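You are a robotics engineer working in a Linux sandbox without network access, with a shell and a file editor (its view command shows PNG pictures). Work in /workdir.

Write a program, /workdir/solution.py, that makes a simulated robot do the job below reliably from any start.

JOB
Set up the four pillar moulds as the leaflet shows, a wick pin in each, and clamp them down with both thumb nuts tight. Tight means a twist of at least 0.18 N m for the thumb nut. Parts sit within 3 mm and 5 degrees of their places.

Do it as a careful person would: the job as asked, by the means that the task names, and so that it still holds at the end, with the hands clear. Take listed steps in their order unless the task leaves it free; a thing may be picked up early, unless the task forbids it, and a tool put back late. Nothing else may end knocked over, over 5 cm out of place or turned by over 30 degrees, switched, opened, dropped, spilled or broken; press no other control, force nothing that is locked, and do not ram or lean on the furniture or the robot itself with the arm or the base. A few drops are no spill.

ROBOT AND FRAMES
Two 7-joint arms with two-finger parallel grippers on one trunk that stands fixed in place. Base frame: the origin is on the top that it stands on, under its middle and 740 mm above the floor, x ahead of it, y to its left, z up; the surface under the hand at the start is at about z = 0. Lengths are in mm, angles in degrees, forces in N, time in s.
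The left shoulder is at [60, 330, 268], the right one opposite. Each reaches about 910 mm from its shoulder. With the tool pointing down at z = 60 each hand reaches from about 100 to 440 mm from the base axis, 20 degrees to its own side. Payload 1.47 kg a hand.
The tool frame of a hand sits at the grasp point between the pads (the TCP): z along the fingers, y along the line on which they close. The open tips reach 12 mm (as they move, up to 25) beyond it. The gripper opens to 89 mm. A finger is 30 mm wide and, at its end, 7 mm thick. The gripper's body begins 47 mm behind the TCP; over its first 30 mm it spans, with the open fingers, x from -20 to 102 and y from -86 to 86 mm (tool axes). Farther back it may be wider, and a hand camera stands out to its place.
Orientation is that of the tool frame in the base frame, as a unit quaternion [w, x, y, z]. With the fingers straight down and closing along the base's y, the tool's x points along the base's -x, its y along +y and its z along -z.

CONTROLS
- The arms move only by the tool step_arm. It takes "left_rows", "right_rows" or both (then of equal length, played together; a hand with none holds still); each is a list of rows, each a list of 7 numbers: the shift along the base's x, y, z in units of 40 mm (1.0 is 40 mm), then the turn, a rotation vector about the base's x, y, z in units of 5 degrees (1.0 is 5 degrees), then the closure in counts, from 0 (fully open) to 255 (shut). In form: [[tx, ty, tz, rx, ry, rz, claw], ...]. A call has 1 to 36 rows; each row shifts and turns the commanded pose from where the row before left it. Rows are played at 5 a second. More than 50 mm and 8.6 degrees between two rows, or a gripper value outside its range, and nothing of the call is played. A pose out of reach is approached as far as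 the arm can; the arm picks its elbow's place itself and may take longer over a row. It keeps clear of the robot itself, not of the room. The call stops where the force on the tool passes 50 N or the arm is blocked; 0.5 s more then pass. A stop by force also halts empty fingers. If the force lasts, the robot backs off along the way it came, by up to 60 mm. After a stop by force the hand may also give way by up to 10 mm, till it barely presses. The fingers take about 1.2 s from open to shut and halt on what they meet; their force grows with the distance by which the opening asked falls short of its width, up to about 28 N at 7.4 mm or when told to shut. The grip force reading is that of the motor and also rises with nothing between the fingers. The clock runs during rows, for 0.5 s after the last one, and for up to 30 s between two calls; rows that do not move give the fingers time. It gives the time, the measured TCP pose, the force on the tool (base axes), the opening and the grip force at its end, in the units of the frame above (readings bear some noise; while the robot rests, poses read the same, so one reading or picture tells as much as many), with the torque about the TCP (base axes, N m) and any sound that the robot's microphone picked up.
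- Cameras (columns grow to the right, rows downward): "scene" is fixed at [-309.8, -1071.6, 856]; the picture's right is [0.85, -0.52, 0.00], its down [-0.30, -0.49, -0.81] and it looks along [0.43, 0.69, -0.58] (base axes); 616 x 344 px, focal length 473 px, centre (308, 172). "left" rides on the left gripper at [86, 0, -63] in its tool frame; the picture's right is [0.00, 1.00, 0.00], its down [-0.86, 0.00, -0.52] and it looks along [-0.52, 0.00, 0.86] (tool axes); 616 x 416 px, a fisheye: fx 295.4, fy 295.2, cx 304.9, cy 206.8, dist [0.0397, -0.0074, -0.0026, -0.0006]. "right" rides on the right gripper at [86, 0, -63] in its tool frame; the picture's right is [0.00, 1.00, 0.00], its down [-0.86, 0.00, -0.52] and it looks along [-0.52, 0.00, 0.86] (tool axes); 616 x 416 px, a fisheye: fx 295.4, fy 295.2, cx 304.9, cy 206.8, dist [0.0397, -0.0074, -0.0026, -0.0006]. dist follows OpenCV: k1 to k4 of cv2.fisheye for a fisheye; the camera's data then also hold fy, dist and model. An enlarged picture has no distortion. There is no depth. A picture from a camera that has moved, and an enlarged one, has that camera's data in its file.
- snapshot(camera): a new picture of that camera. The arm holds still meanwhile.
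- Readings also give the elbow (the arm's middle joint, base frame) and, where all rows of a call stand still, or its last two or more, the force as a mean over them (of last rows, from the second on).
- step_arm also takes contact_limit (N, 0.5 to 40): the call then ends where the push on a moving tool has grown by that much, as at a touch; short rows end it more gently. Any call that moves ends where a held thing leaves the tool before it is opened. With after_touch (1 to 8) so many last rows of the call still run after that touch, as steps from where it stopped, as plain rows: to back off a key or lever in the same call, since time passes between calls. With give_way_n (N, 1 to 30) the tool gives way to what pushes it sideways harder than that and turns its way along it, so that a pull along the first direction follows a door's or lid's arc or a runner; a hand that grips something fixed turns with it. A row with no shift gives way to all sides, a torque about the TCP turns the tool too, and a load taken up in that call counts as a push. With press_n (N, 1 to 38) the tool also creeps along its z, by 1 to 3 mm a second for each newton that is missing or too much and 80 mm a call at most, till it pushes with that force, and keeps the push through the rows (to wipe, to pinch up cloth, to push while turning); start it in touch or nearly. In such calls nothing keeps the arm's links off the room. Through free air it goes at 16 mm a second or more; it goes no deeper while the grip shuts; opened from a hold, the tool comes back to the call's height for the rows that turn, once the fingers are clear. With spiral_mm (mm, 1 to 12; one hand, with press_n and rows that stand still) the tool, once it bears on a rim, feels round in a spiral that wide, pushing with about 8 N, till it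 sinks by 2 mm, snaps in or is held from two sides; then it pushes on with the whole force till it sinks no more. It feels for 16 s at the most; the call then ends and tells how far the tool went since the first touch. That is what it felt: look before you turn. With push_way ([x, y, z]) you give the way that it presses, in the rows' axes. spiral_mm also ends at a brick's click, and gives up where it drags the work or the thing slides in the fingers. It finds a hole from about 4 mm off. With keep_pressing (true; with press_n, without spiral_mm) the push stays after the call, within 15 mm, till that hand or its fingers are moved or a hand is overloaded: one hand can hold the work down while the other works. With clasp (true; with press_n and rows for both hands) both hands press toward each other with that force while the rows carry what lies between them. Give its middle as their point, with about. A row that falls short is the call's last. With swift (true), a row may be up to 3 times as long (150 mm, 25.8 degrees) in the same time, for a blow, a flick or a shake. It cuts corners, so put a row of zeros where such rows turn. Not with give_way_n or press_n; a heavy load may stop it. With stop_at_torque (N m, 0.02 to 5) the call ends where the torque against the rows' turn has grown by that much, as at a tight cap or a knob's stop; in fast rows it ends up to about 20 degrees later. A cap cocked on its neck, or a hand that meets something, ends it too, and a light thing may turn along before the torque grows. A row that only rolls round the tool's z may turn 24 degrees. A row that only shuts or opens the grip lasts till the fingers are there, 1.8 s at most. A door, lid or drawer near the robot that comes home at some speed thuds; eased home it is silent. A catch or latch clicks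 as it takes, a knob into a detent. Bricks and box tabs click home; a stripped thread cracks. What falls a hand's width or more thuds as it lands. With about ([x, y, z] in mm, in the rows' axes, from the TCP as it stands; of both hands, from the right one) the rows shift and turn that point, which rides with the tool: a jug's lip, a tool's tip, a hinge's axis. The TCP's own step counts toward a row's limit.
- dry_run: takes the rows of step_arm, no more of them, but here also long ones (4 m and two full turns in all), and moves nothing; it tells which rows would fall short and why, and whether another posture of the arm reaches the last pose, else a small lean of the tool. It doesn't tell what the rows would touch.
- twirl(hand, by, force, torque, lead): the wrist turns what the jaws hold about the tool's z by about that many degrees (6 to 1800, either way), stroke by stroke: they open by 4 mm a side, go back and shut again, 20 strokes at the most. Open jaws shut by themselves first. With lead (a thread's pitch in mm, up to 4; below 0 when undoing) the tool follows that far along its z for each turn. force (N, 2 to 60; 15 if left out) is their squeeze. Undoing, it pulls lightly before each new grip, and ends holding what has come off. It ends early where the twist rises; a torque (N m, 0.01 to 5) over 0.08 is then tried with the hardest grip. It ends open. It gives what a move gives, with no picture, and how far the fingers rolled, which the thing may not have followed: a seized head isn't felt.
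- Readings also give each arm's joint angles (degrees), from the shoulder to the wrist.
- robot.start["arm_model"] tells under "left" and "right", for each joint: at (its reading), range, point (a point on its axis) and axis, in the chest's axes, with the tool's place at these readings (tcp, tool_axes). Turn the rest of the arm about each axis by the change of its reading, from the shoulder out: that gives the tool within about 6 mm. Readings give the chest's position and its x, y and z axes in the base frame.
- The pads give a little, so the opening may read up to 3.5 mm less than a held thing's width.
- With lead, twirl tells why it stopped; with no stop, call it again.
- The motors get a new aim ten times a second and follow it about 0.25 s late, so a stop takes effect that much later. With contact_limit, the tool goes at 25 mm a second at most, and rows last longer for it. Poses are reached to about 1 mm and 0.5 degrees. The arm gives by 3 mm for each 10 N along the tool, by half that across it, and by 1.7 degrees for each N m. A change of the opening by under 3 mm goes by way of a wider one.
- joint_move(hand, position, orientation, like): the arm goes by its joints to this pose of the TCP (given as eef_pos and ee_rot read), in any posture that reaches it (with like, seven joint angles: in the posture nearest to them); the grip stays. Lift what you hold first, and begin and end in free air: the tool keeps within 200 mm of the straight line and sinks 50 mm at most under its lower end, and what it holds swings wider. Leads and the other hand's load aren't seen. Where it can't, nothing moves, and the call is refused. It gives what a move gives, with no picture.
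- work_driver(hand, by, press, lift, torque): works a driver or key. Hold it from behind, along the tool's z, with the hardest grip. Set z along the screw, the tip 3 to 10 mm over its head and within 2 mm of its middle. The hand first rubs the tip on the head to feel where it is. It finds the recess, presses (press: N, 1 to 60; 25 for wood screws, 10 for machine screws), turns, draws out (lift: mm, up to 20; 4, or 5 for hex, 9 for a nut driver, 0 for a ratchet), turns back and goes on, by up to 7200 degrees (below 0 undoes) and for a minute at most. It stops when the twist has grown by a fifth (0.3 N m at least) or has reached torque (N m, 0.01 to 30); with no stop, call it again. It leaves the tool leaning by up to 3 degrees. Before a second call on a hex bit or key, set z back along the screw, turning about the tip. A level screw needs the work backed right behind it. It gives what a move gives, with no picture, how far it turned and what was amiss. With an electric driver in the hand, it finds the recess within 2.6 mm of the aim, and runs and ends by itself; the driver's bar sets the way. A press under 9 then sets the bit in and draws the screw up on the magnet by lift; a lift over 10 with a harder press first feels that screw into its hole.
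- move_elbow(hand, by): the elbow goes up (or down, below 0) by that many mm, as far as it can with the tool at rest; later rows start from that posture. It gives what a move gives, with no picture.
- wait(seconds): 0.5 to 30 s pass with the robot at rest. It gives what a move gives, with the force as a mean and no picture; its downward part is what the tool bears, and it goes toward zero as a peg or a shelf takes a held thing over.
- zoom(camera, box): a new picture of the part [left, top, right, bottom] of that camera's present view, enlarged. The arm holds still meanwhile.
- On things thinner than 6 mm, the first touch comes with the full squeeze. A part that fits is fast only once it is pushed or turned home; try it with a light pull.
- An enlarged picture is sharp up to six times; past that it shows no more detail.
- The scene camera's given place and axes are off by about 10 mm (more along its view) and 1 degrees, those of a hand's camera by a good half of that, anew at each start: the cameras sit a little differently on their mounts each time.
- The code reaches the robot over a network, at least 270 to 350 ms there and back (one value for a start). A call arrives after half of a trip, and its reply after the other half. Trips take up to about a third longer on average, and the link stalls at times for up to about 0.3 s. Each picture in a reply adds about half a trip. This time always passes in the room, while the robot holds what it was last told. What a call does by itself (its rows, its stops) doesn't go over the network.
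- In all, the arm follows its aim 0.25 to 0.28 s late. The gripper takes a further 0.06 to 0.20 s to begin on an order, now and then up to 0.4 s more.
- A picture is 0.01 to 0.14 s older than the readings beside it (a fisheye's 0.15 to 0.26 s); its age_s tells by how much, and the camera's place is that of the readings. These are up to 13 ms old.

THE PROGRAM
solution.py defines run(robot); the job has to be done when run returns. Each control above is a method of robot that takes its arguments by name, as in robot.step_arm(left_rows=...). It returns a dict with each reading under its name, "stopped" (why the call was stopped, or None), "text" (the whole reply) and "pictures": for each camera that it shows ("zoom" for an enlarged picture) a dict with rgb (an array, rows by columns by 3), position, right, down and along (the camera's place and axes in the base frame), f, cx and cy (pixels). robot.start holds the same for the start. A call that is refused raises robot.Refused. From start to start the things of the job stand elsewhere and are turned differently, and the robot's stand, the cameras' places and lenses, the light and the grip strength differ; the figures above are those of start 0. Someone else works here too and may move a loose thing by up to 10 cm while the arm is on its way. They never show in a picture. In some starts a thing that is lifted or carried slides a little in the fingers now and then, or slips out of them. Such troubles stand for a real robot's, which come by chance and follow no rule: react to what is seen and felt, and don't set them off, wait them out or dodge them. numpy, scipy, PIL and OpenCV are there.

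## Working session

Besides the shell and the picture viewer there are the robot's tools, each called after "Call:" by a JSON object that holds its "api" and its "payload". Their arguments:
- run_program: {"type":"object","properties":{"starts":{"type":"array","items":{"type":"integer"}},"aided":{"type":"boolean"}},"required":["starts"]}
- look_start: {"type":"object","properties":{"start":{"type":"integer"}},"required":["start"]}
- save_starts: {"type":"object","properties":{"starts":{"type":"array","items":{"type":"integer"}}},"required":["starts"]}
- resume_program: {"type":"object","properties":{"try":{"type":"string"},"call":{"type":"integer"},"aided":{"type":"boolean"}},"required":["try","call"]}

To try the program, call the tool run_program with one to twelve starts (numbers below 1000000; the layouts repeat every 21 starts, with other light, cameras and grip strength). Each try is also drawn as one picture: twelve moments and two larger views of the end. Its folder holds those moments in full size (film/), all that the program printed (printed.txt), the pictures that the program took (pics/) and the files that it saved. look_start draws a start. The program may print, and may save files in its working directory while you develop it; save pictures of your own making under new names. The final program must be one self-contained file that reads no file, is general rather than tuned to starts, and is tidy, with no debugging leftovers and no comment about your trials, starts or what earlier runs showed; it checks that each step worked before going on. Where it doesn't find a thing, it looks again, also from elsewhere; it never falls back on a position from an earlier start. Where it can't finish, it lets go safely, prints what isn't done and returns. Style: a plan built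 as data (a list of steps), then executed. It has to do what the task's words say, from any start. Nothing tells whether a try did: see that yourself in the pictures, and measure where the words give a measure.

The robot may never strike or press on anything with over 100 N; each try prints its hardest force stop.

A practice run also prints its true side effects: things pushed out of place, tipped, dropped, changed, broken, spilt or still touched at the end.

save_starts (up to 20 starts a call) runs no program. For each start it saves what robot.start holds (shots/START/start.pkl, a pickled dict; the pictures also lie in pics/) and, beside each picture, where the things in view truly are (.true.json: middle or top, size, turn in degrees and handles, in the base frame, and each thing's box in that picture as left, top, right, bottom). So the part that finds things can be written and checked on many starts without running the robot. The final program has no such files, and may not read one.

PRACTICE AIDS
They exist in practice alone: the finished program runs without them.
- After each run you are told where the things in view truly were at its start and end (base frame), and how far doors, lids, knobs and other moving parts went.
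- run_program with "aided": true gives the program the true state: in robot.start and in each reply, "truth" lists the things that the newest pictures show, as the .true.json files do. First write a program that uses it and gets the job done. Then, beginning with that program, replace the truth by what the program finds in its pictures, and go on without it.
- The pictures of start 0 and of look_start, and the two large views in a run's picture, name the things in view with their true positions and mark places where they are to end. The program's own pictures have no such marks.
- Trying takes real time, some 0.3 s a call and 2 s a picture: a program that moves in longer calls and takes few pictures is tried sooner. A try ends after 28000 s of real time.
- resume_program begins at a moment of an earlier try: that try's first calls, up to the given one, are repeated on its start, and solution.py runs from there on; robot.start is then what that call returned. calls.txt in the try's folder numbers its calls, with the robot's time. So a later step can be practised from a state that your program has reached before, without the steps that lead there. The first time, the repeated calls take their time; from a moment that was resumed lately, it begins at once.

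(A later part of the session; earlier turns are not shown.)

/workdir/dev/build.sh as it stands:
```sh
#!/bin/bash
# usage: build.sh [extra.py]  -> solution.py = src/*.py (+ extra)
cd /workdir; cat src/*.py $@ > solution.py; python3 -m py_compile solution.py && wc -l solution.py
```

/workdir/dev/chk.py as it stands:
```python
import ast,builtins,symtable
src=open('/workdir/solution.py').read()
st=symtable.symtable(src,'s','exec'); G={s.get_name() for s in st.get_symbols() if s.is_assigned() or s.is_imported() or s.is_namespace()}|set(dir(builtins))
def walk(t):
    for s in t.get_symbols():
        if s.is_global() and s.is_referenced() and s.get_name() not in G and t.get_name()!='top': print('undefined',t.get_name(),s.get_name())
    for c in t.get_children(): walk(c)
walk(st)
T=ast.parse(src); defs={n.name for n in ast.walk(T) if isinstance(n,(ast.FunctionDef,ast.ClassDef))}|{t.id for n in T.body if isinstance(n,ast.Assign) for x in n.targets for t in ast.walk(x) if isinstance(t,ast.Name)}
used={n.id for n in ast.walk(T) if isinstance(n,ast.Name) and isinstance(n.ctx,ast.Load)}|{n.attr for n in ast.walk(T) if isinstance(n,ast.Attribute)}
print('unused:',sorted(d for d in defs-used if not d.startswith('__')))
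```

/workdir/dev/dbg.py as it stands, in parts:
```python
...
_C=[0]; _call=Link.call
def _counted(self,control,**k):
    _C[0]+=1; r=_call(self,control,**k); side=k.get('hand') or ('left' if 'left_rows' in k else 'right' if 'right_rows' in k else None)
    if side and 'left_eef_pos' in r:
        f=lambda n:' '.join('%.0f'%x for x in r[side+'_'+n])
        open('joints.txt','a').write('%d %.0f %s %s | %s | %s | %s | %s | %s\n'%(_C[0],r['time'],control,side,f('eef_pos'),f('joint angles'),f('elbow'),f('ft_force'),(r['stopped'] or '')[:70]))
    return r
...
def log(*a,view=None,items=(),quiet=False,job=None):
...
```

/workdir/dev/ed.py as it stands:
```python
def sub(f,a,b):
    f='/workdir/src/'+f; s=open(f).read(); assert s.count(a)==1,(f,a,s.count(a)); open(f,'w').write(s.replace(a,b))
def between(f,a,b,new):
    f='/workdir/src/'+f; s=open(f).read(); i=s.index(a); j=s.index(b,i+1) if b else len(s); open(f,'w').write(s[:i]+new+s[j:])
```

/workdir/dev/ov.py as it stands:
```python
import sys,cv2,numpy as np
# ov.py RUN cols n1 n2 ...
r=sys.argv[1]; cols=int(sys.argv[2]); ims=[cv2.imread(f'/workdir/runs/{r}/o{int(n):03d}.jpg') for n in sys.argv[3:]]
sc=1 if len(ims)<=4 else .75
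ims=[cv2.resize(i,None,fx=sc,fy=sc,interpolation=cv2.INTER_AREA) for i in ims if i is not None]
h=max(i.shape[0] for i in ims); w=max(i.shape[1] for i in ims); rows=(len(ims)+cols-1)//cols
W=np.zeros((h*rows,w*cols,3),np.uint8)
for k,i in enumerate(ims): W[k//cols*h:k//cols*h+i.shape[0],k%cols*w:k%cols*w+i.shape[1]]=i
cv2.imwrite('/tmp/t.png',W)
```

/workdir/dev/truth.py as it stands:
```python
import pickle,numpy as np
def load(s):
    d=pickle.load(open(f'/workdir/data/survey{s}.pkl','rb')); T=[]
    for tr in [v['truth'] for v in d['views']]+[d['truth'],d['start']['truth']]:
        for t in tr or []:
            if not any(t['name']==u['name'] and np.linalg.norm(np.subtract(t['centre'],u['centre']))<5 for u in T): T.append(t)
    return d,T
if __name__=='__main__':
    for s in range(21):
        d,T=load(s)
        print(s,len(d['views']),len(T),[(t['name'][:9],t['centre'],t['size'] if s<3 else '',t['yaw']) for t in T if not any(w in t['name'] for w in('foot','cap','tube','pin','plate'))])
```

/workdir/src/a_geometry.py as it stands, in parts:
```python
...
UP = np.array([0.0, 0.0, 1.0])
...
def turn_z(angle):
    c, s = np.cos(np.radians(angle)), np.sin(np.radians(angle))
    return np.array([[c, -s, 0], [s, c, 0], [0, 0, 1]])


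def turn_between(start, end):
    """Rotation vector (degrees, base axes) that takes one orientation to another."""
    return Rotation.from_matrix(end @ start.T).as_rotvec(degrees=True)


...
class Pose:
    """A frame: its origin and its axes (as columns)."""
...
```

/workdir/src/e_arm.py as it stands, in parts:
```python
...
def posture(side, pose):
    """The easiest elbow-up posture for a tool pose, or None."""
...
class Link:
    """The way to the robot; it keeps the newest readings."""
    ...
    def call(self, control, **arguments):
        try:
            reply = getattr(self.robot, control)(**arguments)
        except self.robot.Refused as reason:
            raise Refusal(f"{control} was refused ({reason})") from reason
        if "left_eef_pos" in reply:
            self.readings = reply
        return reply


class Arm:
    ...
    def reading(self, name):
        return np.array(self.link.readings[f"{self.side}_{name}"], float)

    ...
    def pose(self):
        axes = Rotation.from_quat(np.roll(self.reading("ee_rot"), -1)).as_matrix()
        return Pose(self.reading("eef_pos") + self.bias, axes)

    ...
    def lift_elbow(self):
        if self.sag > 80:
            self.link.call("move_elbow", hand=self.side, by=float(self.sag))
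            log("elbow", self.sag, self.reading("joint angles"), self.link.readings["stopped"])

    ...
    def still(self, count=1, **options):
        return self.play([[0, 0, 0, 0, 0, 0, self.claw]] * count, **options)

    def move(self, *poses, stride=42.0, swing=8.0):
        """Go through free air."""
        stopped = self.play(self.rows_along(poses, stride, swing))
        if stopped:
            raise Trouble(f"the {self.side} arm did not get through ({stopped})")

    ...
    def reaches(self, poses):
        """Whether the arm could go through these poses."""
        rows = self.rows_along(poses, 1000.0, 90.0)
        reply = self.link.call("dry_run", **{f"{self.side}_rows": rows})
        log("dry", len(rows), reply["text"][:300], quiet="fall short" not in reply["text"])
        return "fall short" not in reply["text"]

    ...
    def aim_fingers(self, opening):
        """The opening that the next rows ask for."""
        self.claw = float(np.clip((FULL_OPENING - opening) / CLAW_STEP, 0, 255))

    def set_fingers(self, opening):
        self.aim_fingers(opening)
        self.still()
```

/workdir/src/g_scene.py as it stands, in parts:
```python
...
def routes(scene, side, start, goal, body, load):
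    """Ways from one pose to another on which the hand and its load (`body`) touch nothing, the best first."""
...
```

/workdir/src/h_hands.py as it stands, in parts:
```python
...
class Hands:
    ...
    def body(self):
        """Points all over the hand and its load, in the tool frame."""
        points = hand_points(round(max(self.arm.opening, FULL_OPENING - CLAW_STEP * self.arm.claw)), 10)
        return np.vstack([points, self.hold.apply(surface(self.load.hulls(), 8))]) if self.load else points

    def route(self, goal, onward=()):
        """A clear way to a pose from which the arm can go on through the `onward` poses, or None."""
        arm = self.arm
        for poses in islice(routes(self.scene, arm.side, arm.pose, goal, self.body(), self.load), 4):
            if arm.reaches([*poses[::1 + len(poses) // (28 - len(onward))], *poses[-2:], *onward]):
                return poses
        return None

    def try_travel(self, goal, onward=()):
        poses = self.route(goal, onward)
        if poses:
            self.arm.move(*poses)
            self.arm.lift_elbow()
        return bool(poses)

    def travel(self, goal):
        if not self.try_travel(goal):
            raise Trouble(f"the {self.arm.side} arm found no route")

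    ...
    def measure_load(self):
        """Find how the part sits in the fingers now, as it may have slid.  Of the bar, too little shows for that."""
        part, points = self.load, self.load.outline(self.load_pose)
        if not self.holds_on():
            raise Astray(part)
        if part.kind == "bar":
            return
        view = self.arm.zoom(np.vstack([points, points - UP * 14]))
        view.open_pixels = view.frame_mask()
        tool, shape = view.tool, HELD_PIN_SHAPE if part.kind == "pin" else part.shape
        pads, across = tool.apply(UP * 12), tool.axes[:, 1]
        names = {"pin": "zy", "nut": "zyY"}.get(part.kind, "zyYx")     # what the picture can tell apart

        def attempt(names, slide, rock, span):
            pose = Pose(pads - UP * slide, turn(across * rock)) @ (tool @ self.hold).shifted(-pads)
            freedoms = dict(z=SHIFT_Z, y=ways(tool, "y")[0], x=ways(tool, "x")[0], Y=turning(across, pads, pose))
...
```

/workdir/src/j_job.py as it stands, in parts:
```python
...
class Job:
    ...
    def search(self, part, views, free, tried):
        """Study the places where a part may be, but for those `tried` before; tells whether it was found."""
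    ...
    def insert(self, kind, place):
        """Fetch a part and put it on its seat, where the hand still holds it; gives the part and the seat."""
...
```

View /tmp/t.png

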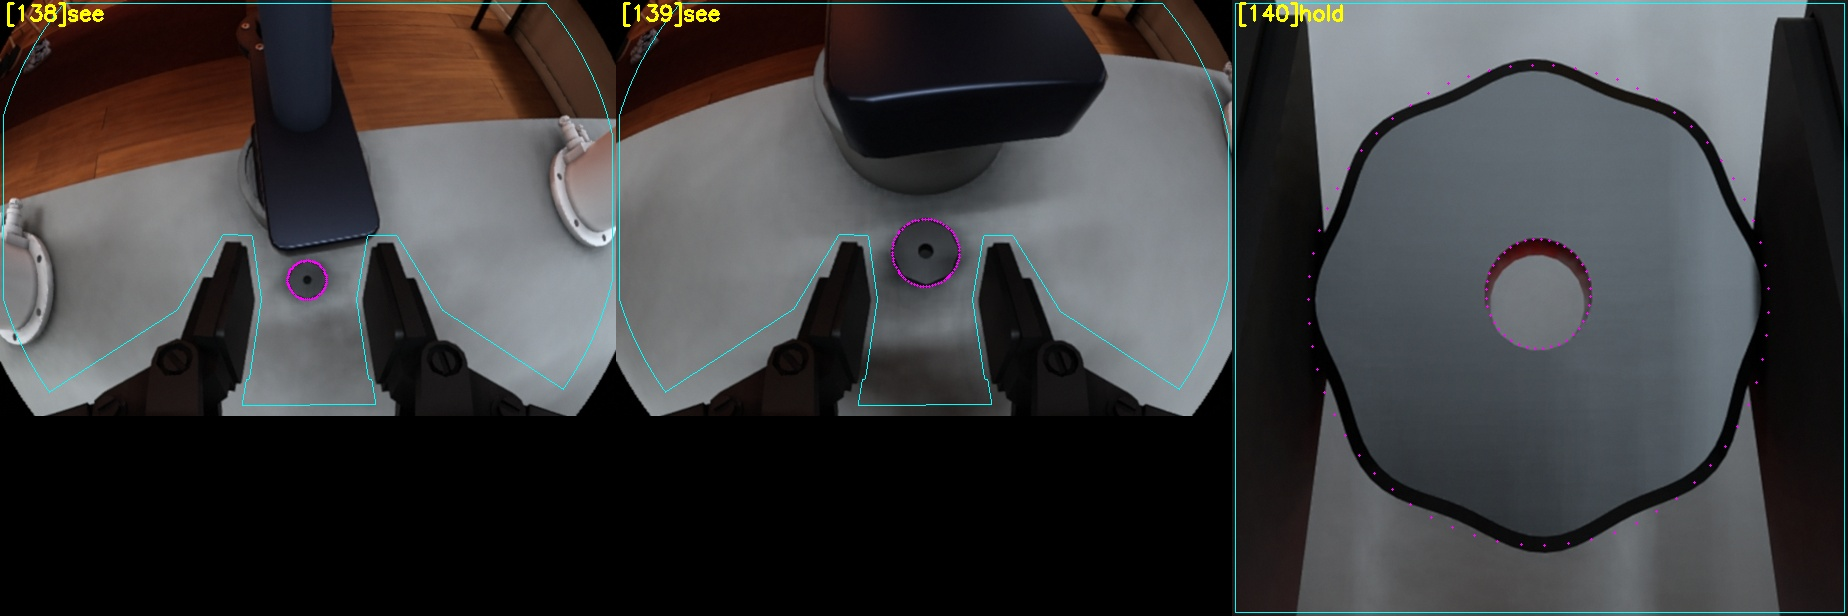

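```bash
cd /workdir; cat > /tmp/j.py <<'E'
import sys; sys.path.insert(0,'/workdir/dev')
from lib import *
for f in sorted(glob.glob('runs/0[23][690]_*/joints.txt')):
    rows=[]
    for l in open(f):
        p=l.split('|'); h=p[0].split()
        rows.append((int(h[0]),h[2],h[3],np.array(p[1].split(),float),np.array(p[2].split(),float),np.array(p[3].split(),float),p[5].strip()))
    J=np.array([r[4] for r in rows]); E=np.array([r[5] for r in rows])
    hi=np.flatnonzero(np.abs(J[:,0])>130); lo=np.flatnonzero(E[:,2]<380)
    def runs(ix): return [g for g in np.split(ix,np.flatnonzero(np.diff(ix)>1)+1) if len(g)]
    print(f[5:-11],'J1>130:',[(rows[g[0]][0],len(g),int(np.abs(J[g,0]).max()),int(E[g,2].min())) for g in runs(hi)],'low:',[(rows[g[0]][0],len(g),int(E[g,2].min())) for g in runs(lo)], 'elbow calls',sum(r[1]=='move_elbow' for r in rows))
E
python3 /tmp/j.py; grep -h "blocked" runs/0*/log.txt | cut -c1-150 | sort | uniq -c; grep -h "^short" runs/030*/log.txt | cut -c1-600
```

```text
026_start101 J1>130: [(241, 3, 160, 494)] low: [(21, 1, 372), (53, 1, 373), (264, 1, 365), (374, 1, 370), (523, 1, 339), (536, 1, 292), (547, 1, 261)] elbow calls 11
026_start106 J1>130: [(28, 2, 144, 435), (520, 1, 160, 494)] low: [(21, 1, 373), (53, 1, 373), (281, 8, 351), (495, 10, 335), (711, 1, 244), (724, 1, 369)] elbow calls 12
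026_start107 J1>130: [(189, 2, 140, 561), (287, 2, 146, 445)] low: [(21, 1, 371), (53, 1, 367), (80, 1, 290), (277, 2, 267), (530, 1, 311), (541, 1, 284), (552, 1, 338), (667, 1, 319)] elbow calls 16
026_start128 J1>130: [(58, 2, 146, 435)] low: [(21, 1, 372), (51, 1, 375), (75, 1, 343), (87, 1, 291), (168, 10, 334), (713, 2, 372), (748, 1, 378), (751, 2, 372)] elbow calls 9
026_start77 J1>130: [(58, 2, 153, 430)] low: [(21, 1, 368), (51, 1, 372), (75, 1, 340), (85, 1, 309), (179, 1, 343)] elbow calls 10
026_start84 J1>130: [(60, 2, 147, 437), (163, 1, 136, 330), (186, 2, 158, 449)] low: [(21, 1, 370), (53, 1, 374), (157, 1, 339), (163, 1, 330), (172, 1, 294), (180, 2, 259), (200, 2, 350)] elbow calls 15
026_start87 J1>130: [(221, 2, 175, 477), (251, 2, 174, 400), (438, 2, 161, 497), (467, 4, 173, 407)] low: [(21, 1, 370), (51, 1, 370), (79, 1, 374)] elbow calls 9
026_start91 J1>130: [(58, 2, 152, 434), (196, 9, 162, 526), (235, 3, 159, 491), (265, 3, 160, 491), (295, 1, 160, 499), (686, 1, 142, 512), (716, 4, 174, 467)] low: [(21, 1, 368), (51, 1, 376), (276, 3, 375), (671, 1, 265)] elbow calls 17
026_start93 J1>130: [] low: [(21, 1, 372), (51, 1, 366), (206, 1, 370)] elbow calls 7
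026_start94 J1>130: [(58, 2, 152, 432), (256, 1, 161, 501)] low: [(21, 1, 373), (51, 1, 372), (75, 1, 374)] elbow calls 8
026_start96 J1>130: [] low: [(21, 1, 372), (51, 1, 373), (79, 1, 337)] elbow calls 8
026_start99 J1>130: [(28, 2, 149, 436), (60, 2, 144, 438), (233, 3, 161, 497)] low: [(21, 1, 373), (53, 1, 372)] elbow calls 7
029_start105 J1>130: [(60, 2, 145, 435)] low: [(21, 1, 372), (53, 1, 375), (610, 1, 365)] elbow calls 10
029_start106 J1>130: [(28, 2, 148, 435), (60, 2, 154, 444), (324, 3, 136, 521), (335, 1, 134, 526)] low: [(21, 1, 374), (53, 1, 366), (525, 8, 335)] elbow calls 6
029_start110 J1>130: [(286, 2, 171, 396)] low: [(21, 1, 370), (53, 1, 374), (79, 1, 335)] elbow calls 8
029_start111 J1>130: [(60, 2, 149, 426)] low: [(21, 1, 375), (53, 1, 372), (75, 1, 377), (85, 1, 353), (420, 6, 362)] elbow calls 7
029_start114 J1>130: [(28, 2, 148, 435)] low: [(21, 1, 376), (53, 1, 374), (204, 5, 363), (370, 1, 376)] elbow calls 7
029_start118 J1>130: [(512, 1, 136, 545)] low: [(21, 1, 371), (53, 1, 374)] elbow calls 7
029_start119 J1>130: [(60, 2, 154, 443)] low: [(21, 1, 367), (53, 1, 375), (77, 1, 339), (87, 1, 276), (184, 1, 354)] elbow calls 8
029_start121 J1>130: [(299, 2, 175, 432)] low: [(21, 1, 371), (51, 1, 372)] elbow calls 7
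029_start123 J1>130: [(181, 12, 165, 510), (224, 3, 161, 498), (282, 1, 159, 499), (519, 1, 160, 494)] low: [(21, 1, 371), (51, 1, 365), (392, 1, 299)] elbow calls 7
029_start124 J1>130: [(95, 4, 161, 496), (429, 3, 161, 496), (519, 2, 175, 469), (535, 2, 161, 500), (722, 3, 175, 461)] low: [(21, 1, 366), (53, 1, 370), (152, 1, 346), (404, 7, 316), (717, 4, 366)] elbow calls 11
029_start125 J1>130: [(28, 2, 151, 433), (459, 3, 134, 545)] low: [(21, 1, 377), (53, 1, 371), (82, 1, 331)] elbow calls 9
029_start91 J1>130: [(149, 5, 175, 451), (256, 3, 136, 537)] low: [(21, 1, 370), (51, 1, 374), (231, 1, 337), (262, 1, 370), (732, 1, 368), (746, 1, 357)] elbow calls 8
030_start129 J1>130: [(58, 2, 144, 438), (280, 1, 160, 492)] low: [(21, 1, 370), (51, 1, 372), (85, 1, 373)] elbow calls 8
030_start130 J1>130: [(28, 2, 149, 426), (530, 4, 174, 456)] low: [(21, 1, 372), (51, 1, 371), (77, 1, 349), (399, 1, 352)] elbow calls 10
030_start133 J1>130: [(304, 3, 140, 533), (598, 4, 174, 462), (723, 15, 176, 274)] low: [(21, 1, 373), (51, 1, 370), (660, 1, 321), (667, 1, 339), (738, 3, 274), (751, 1, 353)] elbow calls 12
030_start134 J1>130: [(370, 4, 174, 416)] low: [(21, 1, 368), (53, 1, 374), (81, 1, 361), (321, 1, 373), (552, 1, 325), (562, 1, 334), (728, 7, 343)] elbow calls 11
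030_start135 J1>130: [(623, 2, 175, 433)] low: [(21, 1, 366), (51, 1, 375)] elbow calls 9
030_start136 J1>130: [(28, 2, 150, 434)] low: [(21, 1, 371), (51, 1, 369), (119, 1, 276), (198, 3, 364), (213, 2, 266)] elbow calls 9
030_start137 J1>130: [(452, 2, 175, 472)] low: [(21, 1, 372), (51, 1, 368), (122, 1, 353)] elbow calls 11
030_start138 J1>130: [] low: [(21, 1, 372), (53, 1, 368), (79, 1, 293), (414, 1, 374), (437, 6, 346)] elbow calls 6
030_start141 J1>130: [(333, 2, 175, 473)] low: [(21, 1, 372), (53, 1, 373), (117, 1, 314), (444, 2, 287), (458, 1, 335), (466, 1, 352)] elbow calls 14
030_start143 J1>130: [(60, 2, 145, 437), (259, 3, 160, 492), (331, 4, 174, 437)] low: [(21, 1, 372), (53, 1, 374), (396, 2, 252)] elbow calls 9
030_start145 J1>130: [(95, 4, 161, 498)] low: [(21, 1, 370), (53, 1, 371), (152, 1, 321), (399, 8, 366)] elbow calls 9
030_start149 J1>130: [(28, 2, 150, 434), (60, 2, 146, 437)] low: [(21, 1, 371), (53, 1, 374), (75, 1, 328), (87, 1, 291), (180, 2, 258), (187, 1, 260), (678, 6, 222)] elbow calls 14
      1 TROUBLE the left arm did not get through (stopped in row 1 (left hand): the arm was blocked (forearm on something outside); the commanded pose is now 
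      1 TROUBLE the left arm did not get through (stopped in row 3 (left hand): the arm was blocked (forearm on something outside); the commanded pose is now 
      1 short [201.78  32.36  92.11] [195.52  34.2   52.69] [ -13.1   96.8   97.8  116.7  -54.7  115.  -104.4] 001, 1.0]] hardest press of base, trunk or arm 
      1 stopped stopped in row 1 (left hand): the arm was blocked (arm near the robot's body); the commanded pose is now the measured one None 
      1 stopped stopped in row 1 (left hand): the arm was blocked (forearm on something outside); the commanded pose is now the measured one None 
      1 stopped stopped in row 2 (left hand): the arm was blocked (arm near the robot's body); the commanded pose is now the measured one None 
      1 stopped stopped in row 3 (left hand): the arm was blocked (forearm on something outside); the commanded pose is now the measured one None 
      1 stopped stopped in row 4 (left hand): the arm was blocked (arm near the robot's body); the commanded pose is now the measured one None 
      1 stopped stopped in row 5 (left hand): the arm was blocked (arm near the robot's body); the commanded pose is now the measured one None 
      1 stopped stopped in row 9 (left hand): the arm was blocked (forearm on something outside); the commanded pose is now the measured one None 
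short [329.85 329.78 295.73] [331.35 330.08 380.  ] 4 [ 70.7  56.5 -11.5  23.    8.8  91.    5.9] time: 223.2 left_eef_pos: [199.2, 699.7, 379.5] left_ee_rot: [0.0, 0.818, 0.575, -0.001] left_ft_force: [-0.5, -0.3, -0.5] left_torque: [0.01, -0.01, 0.02] left_grip_width: 88.8 left_finger_force: 0.1 left_joint angles: [-74.4, -15.2, 4.1, 107.8, 1.1, 87.5, -0.2] left_elbow: [57.3, 302.7, 563.3] right_eef_pos: [329.4, 329.5, 296.1] right_ee_rot: [-0.044, 0.862, 0.499, 0.075] right_ft_force: [0.2, 1.1, -1.1] right_torque: [-0.02, -0.05, 0.01] right_grip_width: 72.0 right_finger_force: 0.0 right_j 
```

```bash
cd /workdir; grep -h -o "hardest press.*" runs/*/log.txt | head -3; awk '$1>=672 && $1<=690' runs/030_start149/joints.txt | cut -c1-150; echo; for r in runs/030_*; do awk -F'|' -v r=$r '{split($4,e," "); if (e[3]<330) print substr(r,10), $0}' $r/joints.txt | cut -c1-130; done; sed -n 1,40p dev/kin1.py
```

```text
hardest press of base, trunk or arm so far: 39 N stops so far: 5 stopped in row 3 (left hand): the arm was blocked (forearm on something outside); the commanded pose is now the measured one 
672 1259 step_arm left | 350 80 53 | 48 8 -4 139 -9 42 -31 | 123 267 553 | -0 -1 -0 | 
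674 1261 step_arm left | 349 80 39 | 48 9 -4 140 -9 38 -31 | 127 258 551 | 0 -0 1 | 
675 1263 step_arm left | 348 80 39 | 48 9 -4 140 -8 38 -31 | 132 259 548 | -0 -0 0 | 
676 1264 step_arm left | 348 80 51 | 48 7 -4 140 -8 40 -32 | 122 269 554 | -0 -0 -3 | 
678 1270 step_arm left | 332 355 96 | 22 -96 -106 166 -62 60 -158 | -193 482 222 | 1 -0 -2 | 
679 1271 move_elbow left | 333 355 96 | 26 -72 -100 169 -39 41 -175 | -170 501 348 | -0 0 -2 | 
680 1272 step_arm left | 332 356 62 | 31 -72 -109 168 -47 38 -175 | -162 517 343 | 1 -0 -2 | 
681 1276 step_arm left | 332 355 29 | 32 -80 -120 164 -62 41 -170 | -165 523 291 | -0 0 0 | stopped in row 15 (left hand): the force on the tool chang
682 1278 step_arm left | 332 355 29 | 32 -80 -120 164 -62 41 -170 | -162 523 294 | 0 -0 -1 | 
683 1282 step_arm left | 322 370 82 | 21 -86 -106 166 -54 54 -168 | -194 484 276 | 0 1 0 | 
685 1290 step_arm left | 224 680 367 | -34 -19 -23 112 -11 86 -1 | 8 316 560 | -1 0 -0 | 
686 1292 step_arm left | 201 700 381 | -38 -17 -26 107 -8 88 8 | 14 324 562 | -0 -0 0 | 
687 1294 joint_move left | 200 699 380 | -74 -15 4 108 1 88 -0 | 57 302 562 | 0 -1 0 | 
689 1301 step_arm left | 278 289 174 | -12 -56 21 166 18 69 -76 | -146 270 472 | 0 -1 -0 | 

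start133 660 1277 step_arm left | 91 608 320 | 14 -87 -47 121 -38 120 -72 | -214 438 321 | 1 -0 -0 | 
start133 738 1533 step_arm left | 107 -16 45 | 162 -87 -101 129 -44 74 -91 | 354 372 274 | 1 0 -0 | stopped in row 1 (left hand): 
start133 739 1534 step_arm left | 106 -15 64 | 162 -86 -99 130 -42 75 -90 | 352 373 282 | -1 1 -0 | 
start134 552 1086 step_arm left | 112 110 321 | 14 -87 35 144 31 98 23 | -229 367 325 | -0 0 -0 | 
start136 119 271 step_arm left | 156 154 133 | 3 -93 62 164 53 98 75 | -235 299 276 | 0 0 -2 | 
start136 216 449 step_arm right | 111 -109 323 | -5 -99 32 142 39 110 9 | -232 -279 266 | -1 0 1 | 
start138 79 174 step_arm right | 214 -142 178 | -26 -92 53 156 56 106 95 | -184 -162 293 | -0 0 0 | 
start141 117 247 step_arm left | 273 252 320 | -44 -90 26 150 39 98 -27 | -138 112 314 | -0 -0 -0 | 
start141 447 811 step_arm right | 114 -110 322 | 2 -95 34 143 37 105 14 | -235 -310 287 | -0 -1 0 | 
start143 399 793 step_arm left | 110 110 321 | -8 -102 31 142 41 112 6 | -229 261 252 | 0 0 0 | 
start145 152 320 step_arm left | 164 134 138 | 0 -85 56 165 56 93 83 | -228 290 321 | -0 -0 -1 | 
start149 75 174 step_arm left | 119 117 177 | 9 -85 49 160 49 98 3 | -232 335 328 | 0 1 -1 | 
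start149 87 202 step_arm right | 128 -50 179 | -9 -91 58 148 62 107 94 | -224 -242 291 | -0 -0 -0 | 
start149 183 380 step_arm left | 112 110 321 | -9 -101 31 142 41 113 6 | -229 255 258 | 0 -0 -0 | 
start149 187 394 step_arm left | 285 403 176 | 62 -98 -53 156 -58 111 -63 | -42 609 260 | 1 0 -0 | 
start149 678 1270 step_arm left | 332 355 96 | 22 -96 -106 166 -62 60 -158 | -193 482 222 | 1 -0 -2 | 
start149 681 1276 step_arm left | 332 355 29 | 32 -80 -120 164 -62 41 -170 | -165 523 291 | -0 0 0 | stopped in row 15 (left hand)
start149 682 1278 step_arm left | 332 355 29 | 32 -80 -120 164 -62 41 -170 | -162 523 294 | 0 -0 -1 | 
start149 683 1282 step_arm left | 322 370 82 | 21 -86 -106 166 -54 54 -168 | -194 484 276 | 0 1 0 | 
def ry(a):
    c,s=np.cos(a),np.sin(a); return np.array([[c,0,s],[0,1,0],[-s,0,c]])
def rz(a):
    c,s=np.cos(a),np.sin(a); return np.array([[c,-s,0],[s,c,0],[0,0,1]])
SH={'left':np.array([60,330,268.]),'right':np.array([60,-330,268.])}
SG={'left':np.array([-1,1,-1,1,-1,1,-1.]),'right':np.array([1,1,1,1,1,1,1.])}
RANGE=np.array([[-175.0, 175.0], [-116.0, 118.0], [-175.0, 175.0], [-3.0, 181.0], [-175.0, 175.0], [-95.0, 178.0], [-175.0, 175.0]])
UP=np.array([52.5,0,293.]); FO=np.array([-77.5,0,342.5]); HA=np.array([-76,0,246.8]); R0=np.diag([-1.,-1,1])
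def fk(h,q):
    q=np.radians(q)*SG[h]
    R3=rz(q[0])@ry(q[1])@rz(q[2]); E=SH[h]+R3@UP; R4=R3@ry(q[3]); W=E+R4@FO; R6=R4@rz(q[4])@ry(q[5])
    return W+R6@HA,R6@rz(q[6])@R0,E,W
def ik(h,p,R,q7):
    R6=R@R0.T@rz(-np.radians(q7)*SG[h][6]); W=p-R6@HA-SH[h]; d=np.linalg.norm(W); L1=np.linalg.norm(UP); L2=np.linalg.norm(FO)
    c=(d*d-L1*L1-L2*L2)/(2*L1*L2)
    if abs(c)>1: return []
    q4=np.arccos(c)+np.arctan2(UP[0],UP[2])-np.arctan2(FO[0],FO[2])
    u3=(UP+ry(q4)@FO)/d; a3=ry(q4)[:,2]; u=W/d; a6=R6[:,1]
    cb=a3@u3; e3=a3-cb*u3; sb=np.linalg.norm(e3); e3/=sb
    e1=a6-(a6@u)*u; n=np.linalg.norm(e1); e1/=n; e2=np.cross(u,e1)
    c=-cb*(a6@u)/(sb*n)
    if abs(c)>1: return []
    out=[]
    for s in(1,-1):
        e=c*e1+s*np.sqrt(1-c*c)*e2
        R3=np.c_[u,e,np.cross(u,e)]@np.c_[u3,e3,np.cross(u3,e3)].T
        M_=(R3@ry(q4)).T@R6; q5=np.arctan2(-M_[0,1],M_[1,1]); q6=np.arctan2(-M_[2,0],M_[2,2])
        for t in(1,-1):
            q=np.degrees([np.arctan2(t*R3[1,2],t*R3[0,2]),t*np.arccos(R3[2,2]),np.arctan2(t*R3[2,1],-t*R3[2,0]),q4,q5,q6,0])*SG[h]; q[6]=q7
            if np.all(q>RANGE[:,0]+1) and np.all(q<RANGE[:,1]-1): out.append(q)
    return out
def postures(h,p,R):
    out=[]
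    for q7 in range(-165,166,5):
        for q in ik(h,np.array(p,float),R,q7):
            if abs(q[2])<100 and fk(h,q)[2][2]>330:
                out.append((abs(q[2])+abs(q[4])+3*max(0,q[3]-172)+0.3*max(0,abs(q[6])-140),q))
    out.sort(key=lambda t:t[0]); return [q for _,q in out]
def jump(m,h,p,R):
    qs=postures(h,p,R)
```

```bash
cd /workdir; cat > /tmp/j.py <<'E'
import sys; sys.path.insert(0,'/workdir/dev')
from lib import *
K={'np':np}; exec(open('dev/kin1.py').read(),K)
S=[]
for f in sorted(glob.glob('runs/030_*/joints.txt'))[:8]:
    prev={}
    for l in open(f):
        p=l.split('|'); h=p[0].split(); side=h[3]; at=np.array(p[1].split(),float); q=np.array(p[2].split(),float); e=np.array(p[3].split(),float)
        P,R,E,W=K['fk'](side,q); b=posture(side,Pose(at,R))
        if side in prev and b:
            a0,R0,q0,s0=prev[side]
            S.append((np.linalg.norm(at-a0),np.linalg.norm(turn_between(R0,R)),b.elbow_height-e[2],s0,abs(q[0]),abs(q[2])-abs(b.joints[2]),h[2]=='move_elbow',h[2]=='twirl',abs(q[6]-q0[6])))
        prev[side]=(at,R,q,b.elbow_height-e[2] if b else 0)
S=np.array(S); T=S[(S[:,0]>60)|(S[:,1]>40)]; T=T[T[:,6]+T[:,7]==0]
print(len(T)/8,'travels a run; sag>',[(t,round((T[:,2]>t).sum()/8,1)) for t in (20,30,40,60,80,150)])
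print('J1>130 sag',np.sort(T[T[:,4]>130][:,2]).round())
for a,b in ((0,30),(30,60),(60,100),(100,140),(140,181)):
    m=(T[:,1]>=a)&(T[:,1]<b); print(a,b,m.sum(),np.percentile((T[:,2]-T[:,3])[m],[50,90,99]).round())
M=S[S[:,6]==1]; print('after move_elbow',np.sort(M[:,2]).round()); 
W=S[S[:,7]==1]; print('twirl',np.percentile(W[:,2],[50,90,100]).round())
E
python3 /tmp/j.py
```

```text
138.5 travels a run; sag> [(20, np.float64(32.2)), (30, np.float64(24.2)), (40, np.float64(21.1)), (60, np.float64(14.1)), (80, np.float64(9.8)), (150, np.float64(1.6))]
J1>130 sag [ 28.  44.  73.  78.  93. 103. 108. 108. 113. 122. 132. 148. 224.]
0 30 427 [  0.  46. 161.]
30 60 123 [  0.  27. 173.]
60 100 248 [  0.  58. 122.]
100 140 213 [ 0. 35. 90.]
140 181 97 [  1.  43. 114.]
after move_elbow [-27. -22. -20. -18.  -0.   0.   1.   1.   1.   2.   2.   2.   2.   2.   2.   2.   2.   2.   3.   3.   3.   4.   4.   4.   4.   4.   4.   4.   4.   4.   4.   4.   4.
   4.   5.   5.   5.   5.   5.   5.   6.   6.   6.   6.   6.   6.   6.   6.   6.   6.   7.   7.   7.   7.   7.   7.   7.   7.   8.   8.   8.   8.   8.   8.   8.   9.
   9.   9.  10.  11.  13.  31.  31.  32.  35.  35.]
twirl [ 3. 18. 76.]
```

```bash
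cd /workdir; cat > /tmp/e.py <<'E'
exec(open('/workdir/dev/ed.py').read())
sub('e_arm.py','if self.sag > 80:','if self.sag > 40:')
between('h_hands.py','    def route(self','    def travel(self','''    def route(self, goal, onward=()):
        """A clear way to a pose from which the arm can go on through the `onward` poses; empty if there is none."""
        arm = self.arm
        for poses in islice(routes(self.scene, arm.side, arm.pose, goal, self.body(), self.load), 4):
            if arm.reaches([*poses[::1 + len(poses) // (28 - len(onward))], *poses[-2:], *onward]):
                return poses
        return []

    def try_travel(self, goal, onward=()):
        """Go to a pose if there is a way, in legs short enough to keep the elbow from drifting far."""
        poses = self.route(goal, onward)
        for leg in np.array_split(poses, len(poses) // 16 + 1) if poses else ():
            self.arm.move(*leg)
            self.arm.lift_elbow()
        return bool(poses)

''')
E
python3 /tmp/e.py
python3 - <<'E'
s=open('/workdir/dev/dbg.py').read()
s=s.replace("    return r\nLink.call","""    m=re.search(r'hardest press.{0,60}',r.get('text',''))
    if m and m[0][:48]!=_H[0]: _H[0]=m[0][:48]; log('PRESS',_C[0],m[0].replace('\\n',' '))
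    return r
_H=[0]
Link.call""")
open('/workdir/dev/dbg.py','w').write(s)
E
for r in runs/030_*; do echo "== $r"; grep -n "^bump\|^lift\|^spiral\|^TROUBLE\|^again\|^CRASH" $r/log.txt | cut -c1-110; awk '/^seat/{q=$(NF-2); if(q<0.65) print NR": "$0} /^hold/{q=$(NF-1); if(q<0.65) print NR": "$0} /^check/{q=$(NF-1); if(q<0.62) print NR": "$0} /^gauge/{q=$(NF-1); if(q<0.62 && n++%2==0) print NR": "$0} /^stud /{q=$(NF-1); if(q<0.65) print NR": "$0} /^see/{q=$(NF-1); if(q<0.5) print NR": "$0}' $r/log.txt | cut -c1-110; done
```

```text
== runs/030_start129
208:spiral -0.22 [-1.1 -0.6  7.6] None 
== runs/030_start130
57:TROUBLE the red foot is not where it was 
64:again ['red foot'] 
56: see red foot [-4.29  3.76  0.  ] 0.03 [026]
229: see blue cap [0.58 0.96 0.  ] 0.47 [105]
== runs/030_start133
101:TROUBLE the left arm did not get through (stopped in row 20 (left hand): the held thing left the tool; the
109:again ['pin'] 
125:TROUBLE the pin does not sit well in the fingers 
137:spiral 0.98 [ 0.3 -2.9  9.2] None 
271:TROUBLE the nut is not where it was 
278:again ['nut'] 
311:TROUBLE the left arm did not get through (stopped in row 1 (left hand): the arm was blocked (forearm on so
67: hold [-0.94 -0.1   0.14] [-0.   -0.47  0.  ] 0.6 0.61 [032]
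270: see nut [0.94 3.44 0.  ] 0.0 [120]
== runs/030_start134
77:TROUBLE the green foot is not where it was 
83:again ['green foot'] 
132:spiral -1.7 [1.9 0.7 5.6] None 
149:TROUBLE the left arm did not get through (stopped in row 7 (left hand): the held thing left the tool; the 
155:again ['pin'] 
195:spiral -1.34 [0.  0.2 1. ] stopped in row 2 (left hand): it sank and bears again, or is held from two side
242:TROUBLE the right arm did not get through (stopped in row 16 (right hand): the held thing left the tool; t
249:again ['green cap'] 
76: see green foot [ 2.03 -2.03  0.  ] 0.0 [036]
265: hold [-0.43 -0.46  0.4 ] [-0.   -0.05  0.  ] 0.63 0.64 [115]
275: hold [-0.43 -0.36  0.13] [0.   0.02 0.  ] 0.61 0.62 [120]
== runs/030_start135
74:TROUBLE the yellow foot is not where it was 
80:again ['yellow foot'] 
71: check [-1.89  3.97  3.15] 1.32 0.45 [034]
72: check [-3.49  3.31  4.1 ] 1.23 0.49 [035]
73: check [-4.    2.04  2.35] 1.03 0.48 [036]
94: see yellow foot [ 1.8  -1.18  0.  ] 0.27 [048]
== runs/030_start136
98:TROUBLE the left arm did not get through (stopped in row 7 (left hand): the held thing left the tool; the c
106:again ['pin'] 
== runs/030_start137
247:spiral 2.49 [-2.3 -4.1  7.8] None 
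== runs/030_start138
89:TROUBLE the left arm did not get through (stopped in row 26 (left hand): the held thing left the tool; the 
95:again ['blue foot'] 
180:TROUBLE the left arm did not get through (stopped in row 11 (left hand): the held thing left the tool; the
186:again ['green tube'] 
== runs/030_start141
56:TROUBLE the red foot is not where it was 
64:again ['red foot'] 
95:spiral -1.12 [-1.7  3.7  7.5] None 
203:TROUBLE the right arm did not get through (stopped in row 12 (right hand): the held thing left the tool; t
212:again ['red cap'] 
282:spiral 1.97 [-0.9 -2.6  5.1] None 
55: see red foot [ 3.04 -2.48  0.  ] 0.23 [026]
== runs/030_start143
133:spiral 1.89 [-1.1 -0.7  1.5] stopped in row 2 (left hand): it sank and bears again, or is held from two si
169:TROUBLE the left arm did not get through (stopped in row 17 (left hand): the held thing left the tool; the
177:again ['green tube'] 
== runs/030_start145
156:spiral -0.97 [-0.6  0.3  0.8] stopped in row 2 (left hand): it sank and bears again, or is held from two s
== runs/030_start149
60:TROUBLE the left arm did not get through (stopped in row 7 (left hand): the held thing left the tool; the c
66:again ['red foot'] 
92:TROUBLE the yellow foot is not where it was 
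99:again ['yellow foot'] 
266:TROUBLE the right arm did not get through (stopped in row 11 (right hand): the held thing left the tool; t
272:again ['blue cap'] 
80: see red foot [-0.69  0.06  0.  ] 0.49 [035]
91: see yellow foot [-6.67 -2.01  0.  ] 0.1 [040]
113: see yellow foot [-0.79  0.62  0.  ] 0.49 [049]
255: hold [-0.23 -0.08 -0.78] [ 0.   -0.13 -0.  ] 0.63 0.64 [112]
377: gauge [-0.02  0.71 -0.68] 130.21 0.6 [174]
```

```bash
cd /workdir; sed -n 60,100p runs/030_start135/log.txt | cut -c1-140; echo; sed -n 236,256p runs/030_start137/log.txt | cut -c1-140; echo; sed -n 272,290p runs/030_start141/log.txt | cut -c1-140;  python3 dev/ov.py 030_start135 3 32 33 34 35 36 48
```

```text
touch [-0.6  -0.18 -0.55] [1.  1.  0.2] 
check [-0.01 -0.44 -0.34] 0.16 0.97 [029]
STEP set in the foot of the yellow mould call 115 t=240
== yellow foot left 3.36 0.0 -80.0 0.0 263.7 [-49. -44.  46. 162.  36.  59.  67.] 
see yellow foot [-0.31  0.34  0.  ] 0.99 [030]
see yellow foot [0.42 0.36 0.  ] 0.58 [031]
grip 51.5 26.7 [ 0.2  -0.42 -0.06] [ 0.6 -0.4  0.1] 
hold [-0.78 -0.39  0.29] [ 0.   -0.55  0.  ] 0.8 0.81 [032]
seat [ 0.74 -0.05  0.  ] 1.0 26 [033]
ready [-0.28 -0.71  0.18] [ 0.18 -0.12  0.09] 
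touch [ 0.32  0.09 -0.22] [ 0.5  1.  -0.5] 
check [-1.89  3.97  3.15] 1.32 0.45 [034]
check [-3.49  3.31  4.1 ] 1.23 0.49 [035]
check [-4.    2.04  2.35] 1.03 0.48 [036]
TROUBLE the yellow foot is not where it was 
station left [037]
station left [038]
station left [039]
station right [040]
plate [324.77  90.72   0.  ] -95.39 0.85 0.85 531 1.0 
again ['yellow foot'] 
elbow 7.72 [  4.9 -24.1  33.7 144.4  15.9  57.  108.6] None 
study yellow foot [323.54 119.77  14.3 ] -46.0 9.98 0.79 1.0 [041]
study yellow foot [323.54 119.77  14.3 ] -46.0 9.98 0.79 1.0 [042]
study yellow foot [323.54 119.77  14.3 ] -46.0 9.98 0.79 1.0 [043]
STEP set in the foot of the yellow mould call 185 t=382
== yellow foot left 0.35 0.0 90.0 0.0 399.4 [ 33. -17.   6. 152.   3.  45. -54.] 
see yellow foot [ 0.03 -2.12  0.  ] 0.7 [044]
see yellow foot [-0.17 -0.55  0.  ] 0.74 [045]
grip 52.8 27.2 [1.79 0.82 2.58] [4.  0.8 3.3] 
hold [-2.21  0.29  0.16] [-0.    0.13 -0.  ] 0.79 0.8 [046]
down [ 0.18 -0.17  0.77] 0.8 [ 0.2 -1.3  0.9] 
== yellow foot left 0.74 0.0 -190.0 0.0 430.3 [ -9. -39.   4. 166.   3.  53. -18.] 
see yellow foot [-0.14  0.88  0.  ] 0.9 [047]
see yellow foot [ 1.8  -1.18  0.  ] 0.27 [048]
grip 52.0 27.4 [1.18 0.2  2.18] [ 0.  -0.1  0.6] 
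hold [ 0.32 -0.32  2.13] [0.   8.11 0.  ] 0.51 0.89 [049]
seat [-0.01 -0.41  0.  ] 0.97 33 [050]
ready [ 0.03 -0.04 -0.4 ] [-0.14 -0.49 -0.35] 
touch [ 0.93 -0.04  0.2 ] [0.2 0.4 0.5] 
check [ 0.31  0.39 -0.51] 0.93 0.77 [051]

study bar [ 344.22 -288.67    0.39] -10.32 1.2 0.96 0.3 [107]
study bar [ 344.22 -288.67    0.39] -10.32 1.2 0.96 0.3 [108]
study bar [ 344.22 -288.67    0.39] -10.32 1.2 0.96 0.3 [109]
study bar [ 344.22 -288.67    0.39] -10.32 1.2 0.96 0.3 [110]
== bar right 1.42 0.0 -190.32 0.0 1026.2 [-46. -46.  54. 158.  41.  62. -14.] 
see bar [0.1  0.57 0.  ] 0.94 [111]
see bar [-0.   -0.01  0.  ] 0.86 [112]
grip 16.1 28.2 [-0.29 -0.09  0.69] [-0.4 -0.3  0.1] 
ready [-0.1  -0.68 -0.81] [-0.07 -0.18  0.23] 
touch [-0.2   0.32  2.89] [ 1.  -1.1 -1. ] 
press 2.79 [-1.1 -1.2  7.3] 
spiral 2.49 [-2.3 -4.1  7.8] None 
elbow 6.92 [ 12.1 -19.6  37.7 130.4  13.4  66.   42.2] None 
check [ 0.3  -0.76 -0.24] 0.65 0.89 [113]
STEP screw on the nut at the red end call 594 t=1080
== nut left 4.35 0.0 -180.0 0.0 1099.1 [-42. -22.  37. 150.  17.  49. -19.] 
see nut [0.82 0.26 0.  ] 1.0 [114]
see nut [ 0.28 -0.18  0.  ] 0.88 [115]
grip 28.2 28.1 [-0.38  0.64 -0.36] [ 0.  -0.2 -0.4] 
hold [-0.16 -0.55 -0.48] [-0.  -0.5  0. ] 0.84 0.85 [116]
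seat [0.38 0.4  0.  ] 0.93 44 [117]

study bar [502.28 127.73  13.87] 89.35 0.11 0.99 0.33 [123]
== bar left 0.54 0.0 89.35 0.0 1102.4 [ -4.  12.  29. 121.  -8.  49. -60.] 
see bar [ 0.78 -0.01  0.  ] 0.9 [124]
see bar [-1.08  0.01  0.  ] 0.93 [125]
grip 16.1 28.2 [-0.36 -0.15  0.33] [-0.5  0.1  0. ] 
ready [-0.08  0.35  0.47] [ 0.06 -0.09 -0.13] 
touch [ 0.72 -0.25  2.27] [ 0.4  0.1 -0.1] 
press 2.27 [-0.4  0.6  3.4] 
press 2.27 [-1.4  0.4  4.9] 
press 2.27 [-0.6  0.4  5.2] 
spiral 1.97 [-0.9 -2.6  5.1] None 
check [ 0.5   2.09 -0.91] 1.06 0.94 [126]
STEP screw on the nut at the red end call 643 t=1156
== nut left 0.37 0.0 -100.0 0.0 1163.9 [-15. -43.  63. 152.  44.  61.  94.] 
see nut [-0.2   0.67  0.  ] 1.0 [127]
see nut [0.27 0.85 0.  ] 0.94 [128]
grip 28.9 28.1 [-0.07  0.49 -0.7 ] [-0.8 -0.4  0.7] 
hold [ 0.04 -0.31 -0.75] [-0.    0.12  0.  ] 0.94 0.94 [129]
seat [-0.09 -0.26  0.  ] 0.97 44 [130]
```

View /tmp/t.png

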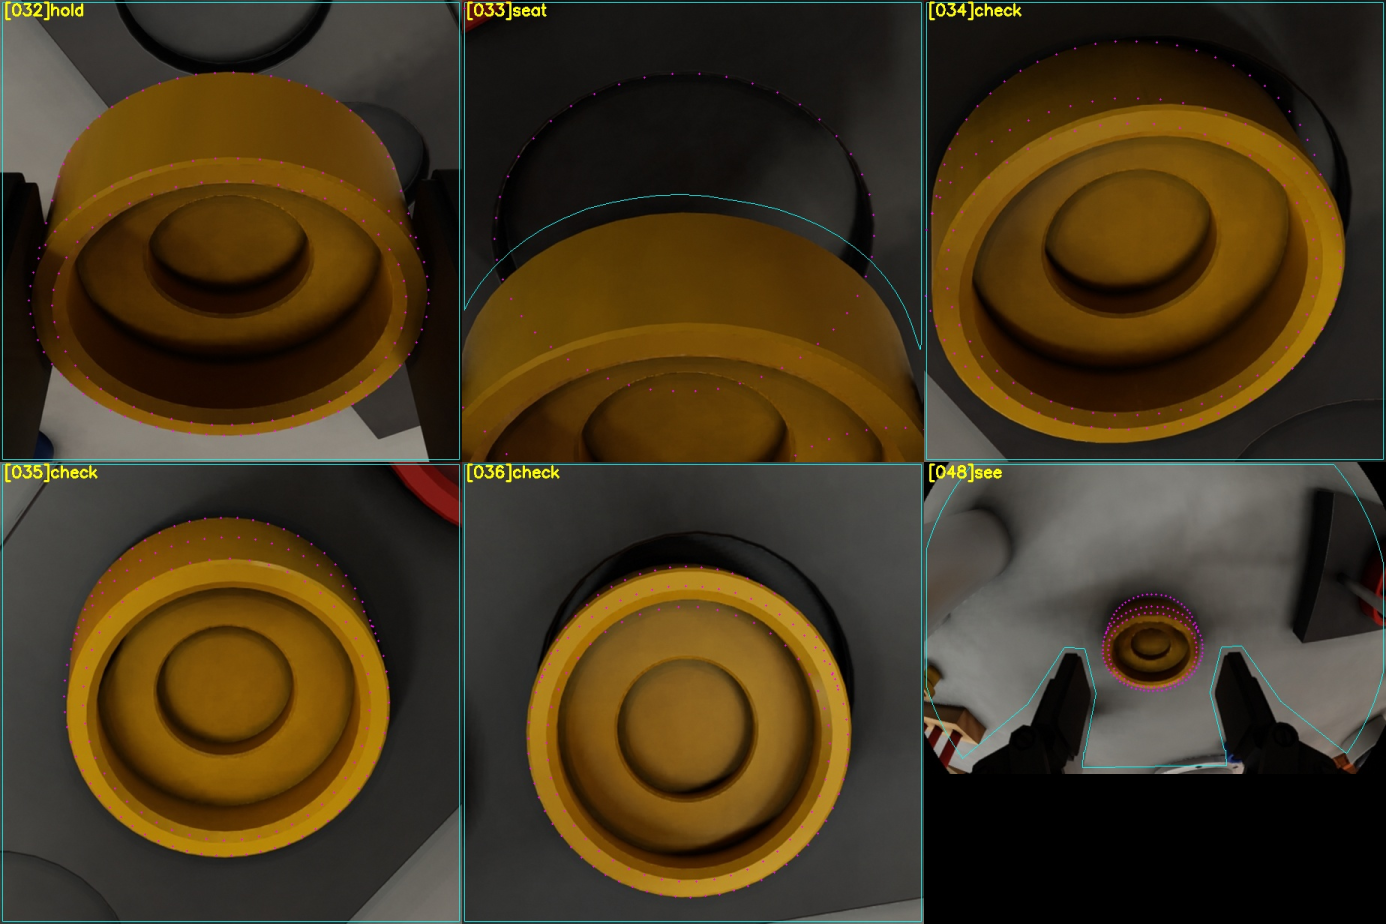

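```bash
cd /workdir; awk '$1>=128 && $1<=150' runs/030_start135/joints.txt | cut -c1-200; sed -n 130,146p runs/030_start135/calls.txt
```

```text
128 268 step_arm left | 331 351 48 | -55 -26 61 166 42 35 66 | 38 219 541 | -0 0 -0 | 
129 270 step_arm left | 331 351 30 | -59 -20 65 167 41 28 68 | 56 235 550 | -0 0 1 | 
130 272 step_arm left | 331 351 31 | -59 -20 65 167 41 28 68 | 56 235 550 | 1 -0 0 | 
131 274 step_arm left | 331 350 42 | -56 -24 62 166 42 33 67 | 43 222 546 | 0 -0 -1 | 
133 280 step_arm left | 329 116 126 | -9 -22 47 150 22 47 75 | -10 280 554 | -0 0 -1 | 
135 282 step_arm left | 327 114 76 | -13 -13 55 154 17 35 82 | 36 281 562 | 0 0 -0 | 
137 284 step_arm left | 327 116 67 | -15 -10 56 154 15 32 83 | 46 282 561 | 0 -0 -1 | 
138 286 step_arm left | 329 115 51 | -18 -5 58 155 8 28 87 | 76 286 563 | 0 1 1 | 
139 287 step_arm left | 328 116 50 | -18 -5 58 155 8 28 87 | 76 286 563 | 0 0 0 | 
140 288 step_arm left | 328 115 50 | -18 -6 58 155 8 28 88 | 73 286 561 | 0 1 -0 | 
141 289 step_arm left | 328 114 51 | -18 -6 58 155 8 28 88 | 73 286 561 | 0 0 0 | 
142 292 step_arm left | 329 115 41 | -20 -2 59 155 2 26 92 | 93 295 562 | 0 1 -0 | stopped in row 7 (left hand): the force on the tool changed by as much
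143 293 step_arm left | 329 115 41 | -20 -2 59 155 2 25 92 | 93 295 562 | 1 -2 -1 | 
144 295 step_arm left | 328 116 79 | -13 -14 54 154 18 35 80 | 31 278 559 | -0 -0 0 | 
147 300 step_arm left | 337 104 176 | -23 -34 58 142 32 62 137 | -50 234 526 | 0 -1 0 | 
150 307 step_arm left | 314 119 173 | 10 -27 29 149 15 56 12 | -34 321 549 | 0 -0 0 | 
130 272.5 s step_arm
131 273.8 s step_arm
132 274.3 s dry_run
133 279.9 s step_arm
134 280.3 s zoom
135 282.5 s step_arm
136 282.9 s zoom
137 284.4 s step_arm
138 286.1 s step_arm
139 287.2 s step_arm
140 288.2 s step_arm
141 289.3 s step_arm
142 291.5 s step_arm
143 293.1 s step_arm
144 294.6 s step_arm
145 295.0 s zoom
146 295.9 s dry_run
```

```bash
cd /workdir; cat > /tmp/e.py <<'E'
exec(open('/workdir/dev/ed.py').read())
sub('e_arm.py','''    def set_fingers(self, opening):
        self.aim_fingers(opening)
        self.still()
''','''    def set_fingers(self, opening):
        """Open the fingers this far, or shut them (0), and wait till they are there or bear on something."""
        self.aim_fingers(opening)
        for _ in range(3):
            self.still()
            if self.opening > opening - 3 if opening else self.reading("finger_force") > 12:
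                return
            log("fingers", opening, self.opening, self.reading("finger_force"))
''')
sub('h_hands.py','''        if part.kind == "bar":
            part.pose = Pose(part.middle * [1, 1, 0], turn_z(part.pose.yaw))
''','''        if part.kind == "bar" or part.upright:       # it settles on its underside
            part.pose = Pose((part.pose.at if part.upright else part.middle) * [1, 1, 0], turn_z(part.pose.yaw))
''')
E
python3 /tmp/e.py
sed -i "s/f('elbow'),f('ft_force'),(r\['stopped'\]/f('elbow'),f('ft_force')+' w%.0f'%r[side+'_grip_width'],(r['stopped']/" dev/dbg.py; grep -c "w%.0f" dev/dbg.py
dev/build.sh dev/dbg.py; python3 dev/chk.py; cp -r src bak/src_031; python3 -c "
print([(s,s%21) for s in (154,147,148,152,153,160,161,163,165,167,170,158)])
import numpy as np,sys
sys.path.insert(0,'dev')
from lib import *
L=[Pose(UP*i) for i in range(33)]; print([len(x) for x in np.array_split(L,len(L)//16+1)], type(np.array_split(L,3)[0][0]))"
```

```text
1
2539 solution.py
unused: ['run']
[(154, 7), (147, 0), (148, 1), (152, 5), (153, 6), (160, 13), (161, 14), (163, 16), (165, 18), (167, 20), (170, 2), (158, 11)]
[11, 11, 11] <class 'lib.Pose'>
```

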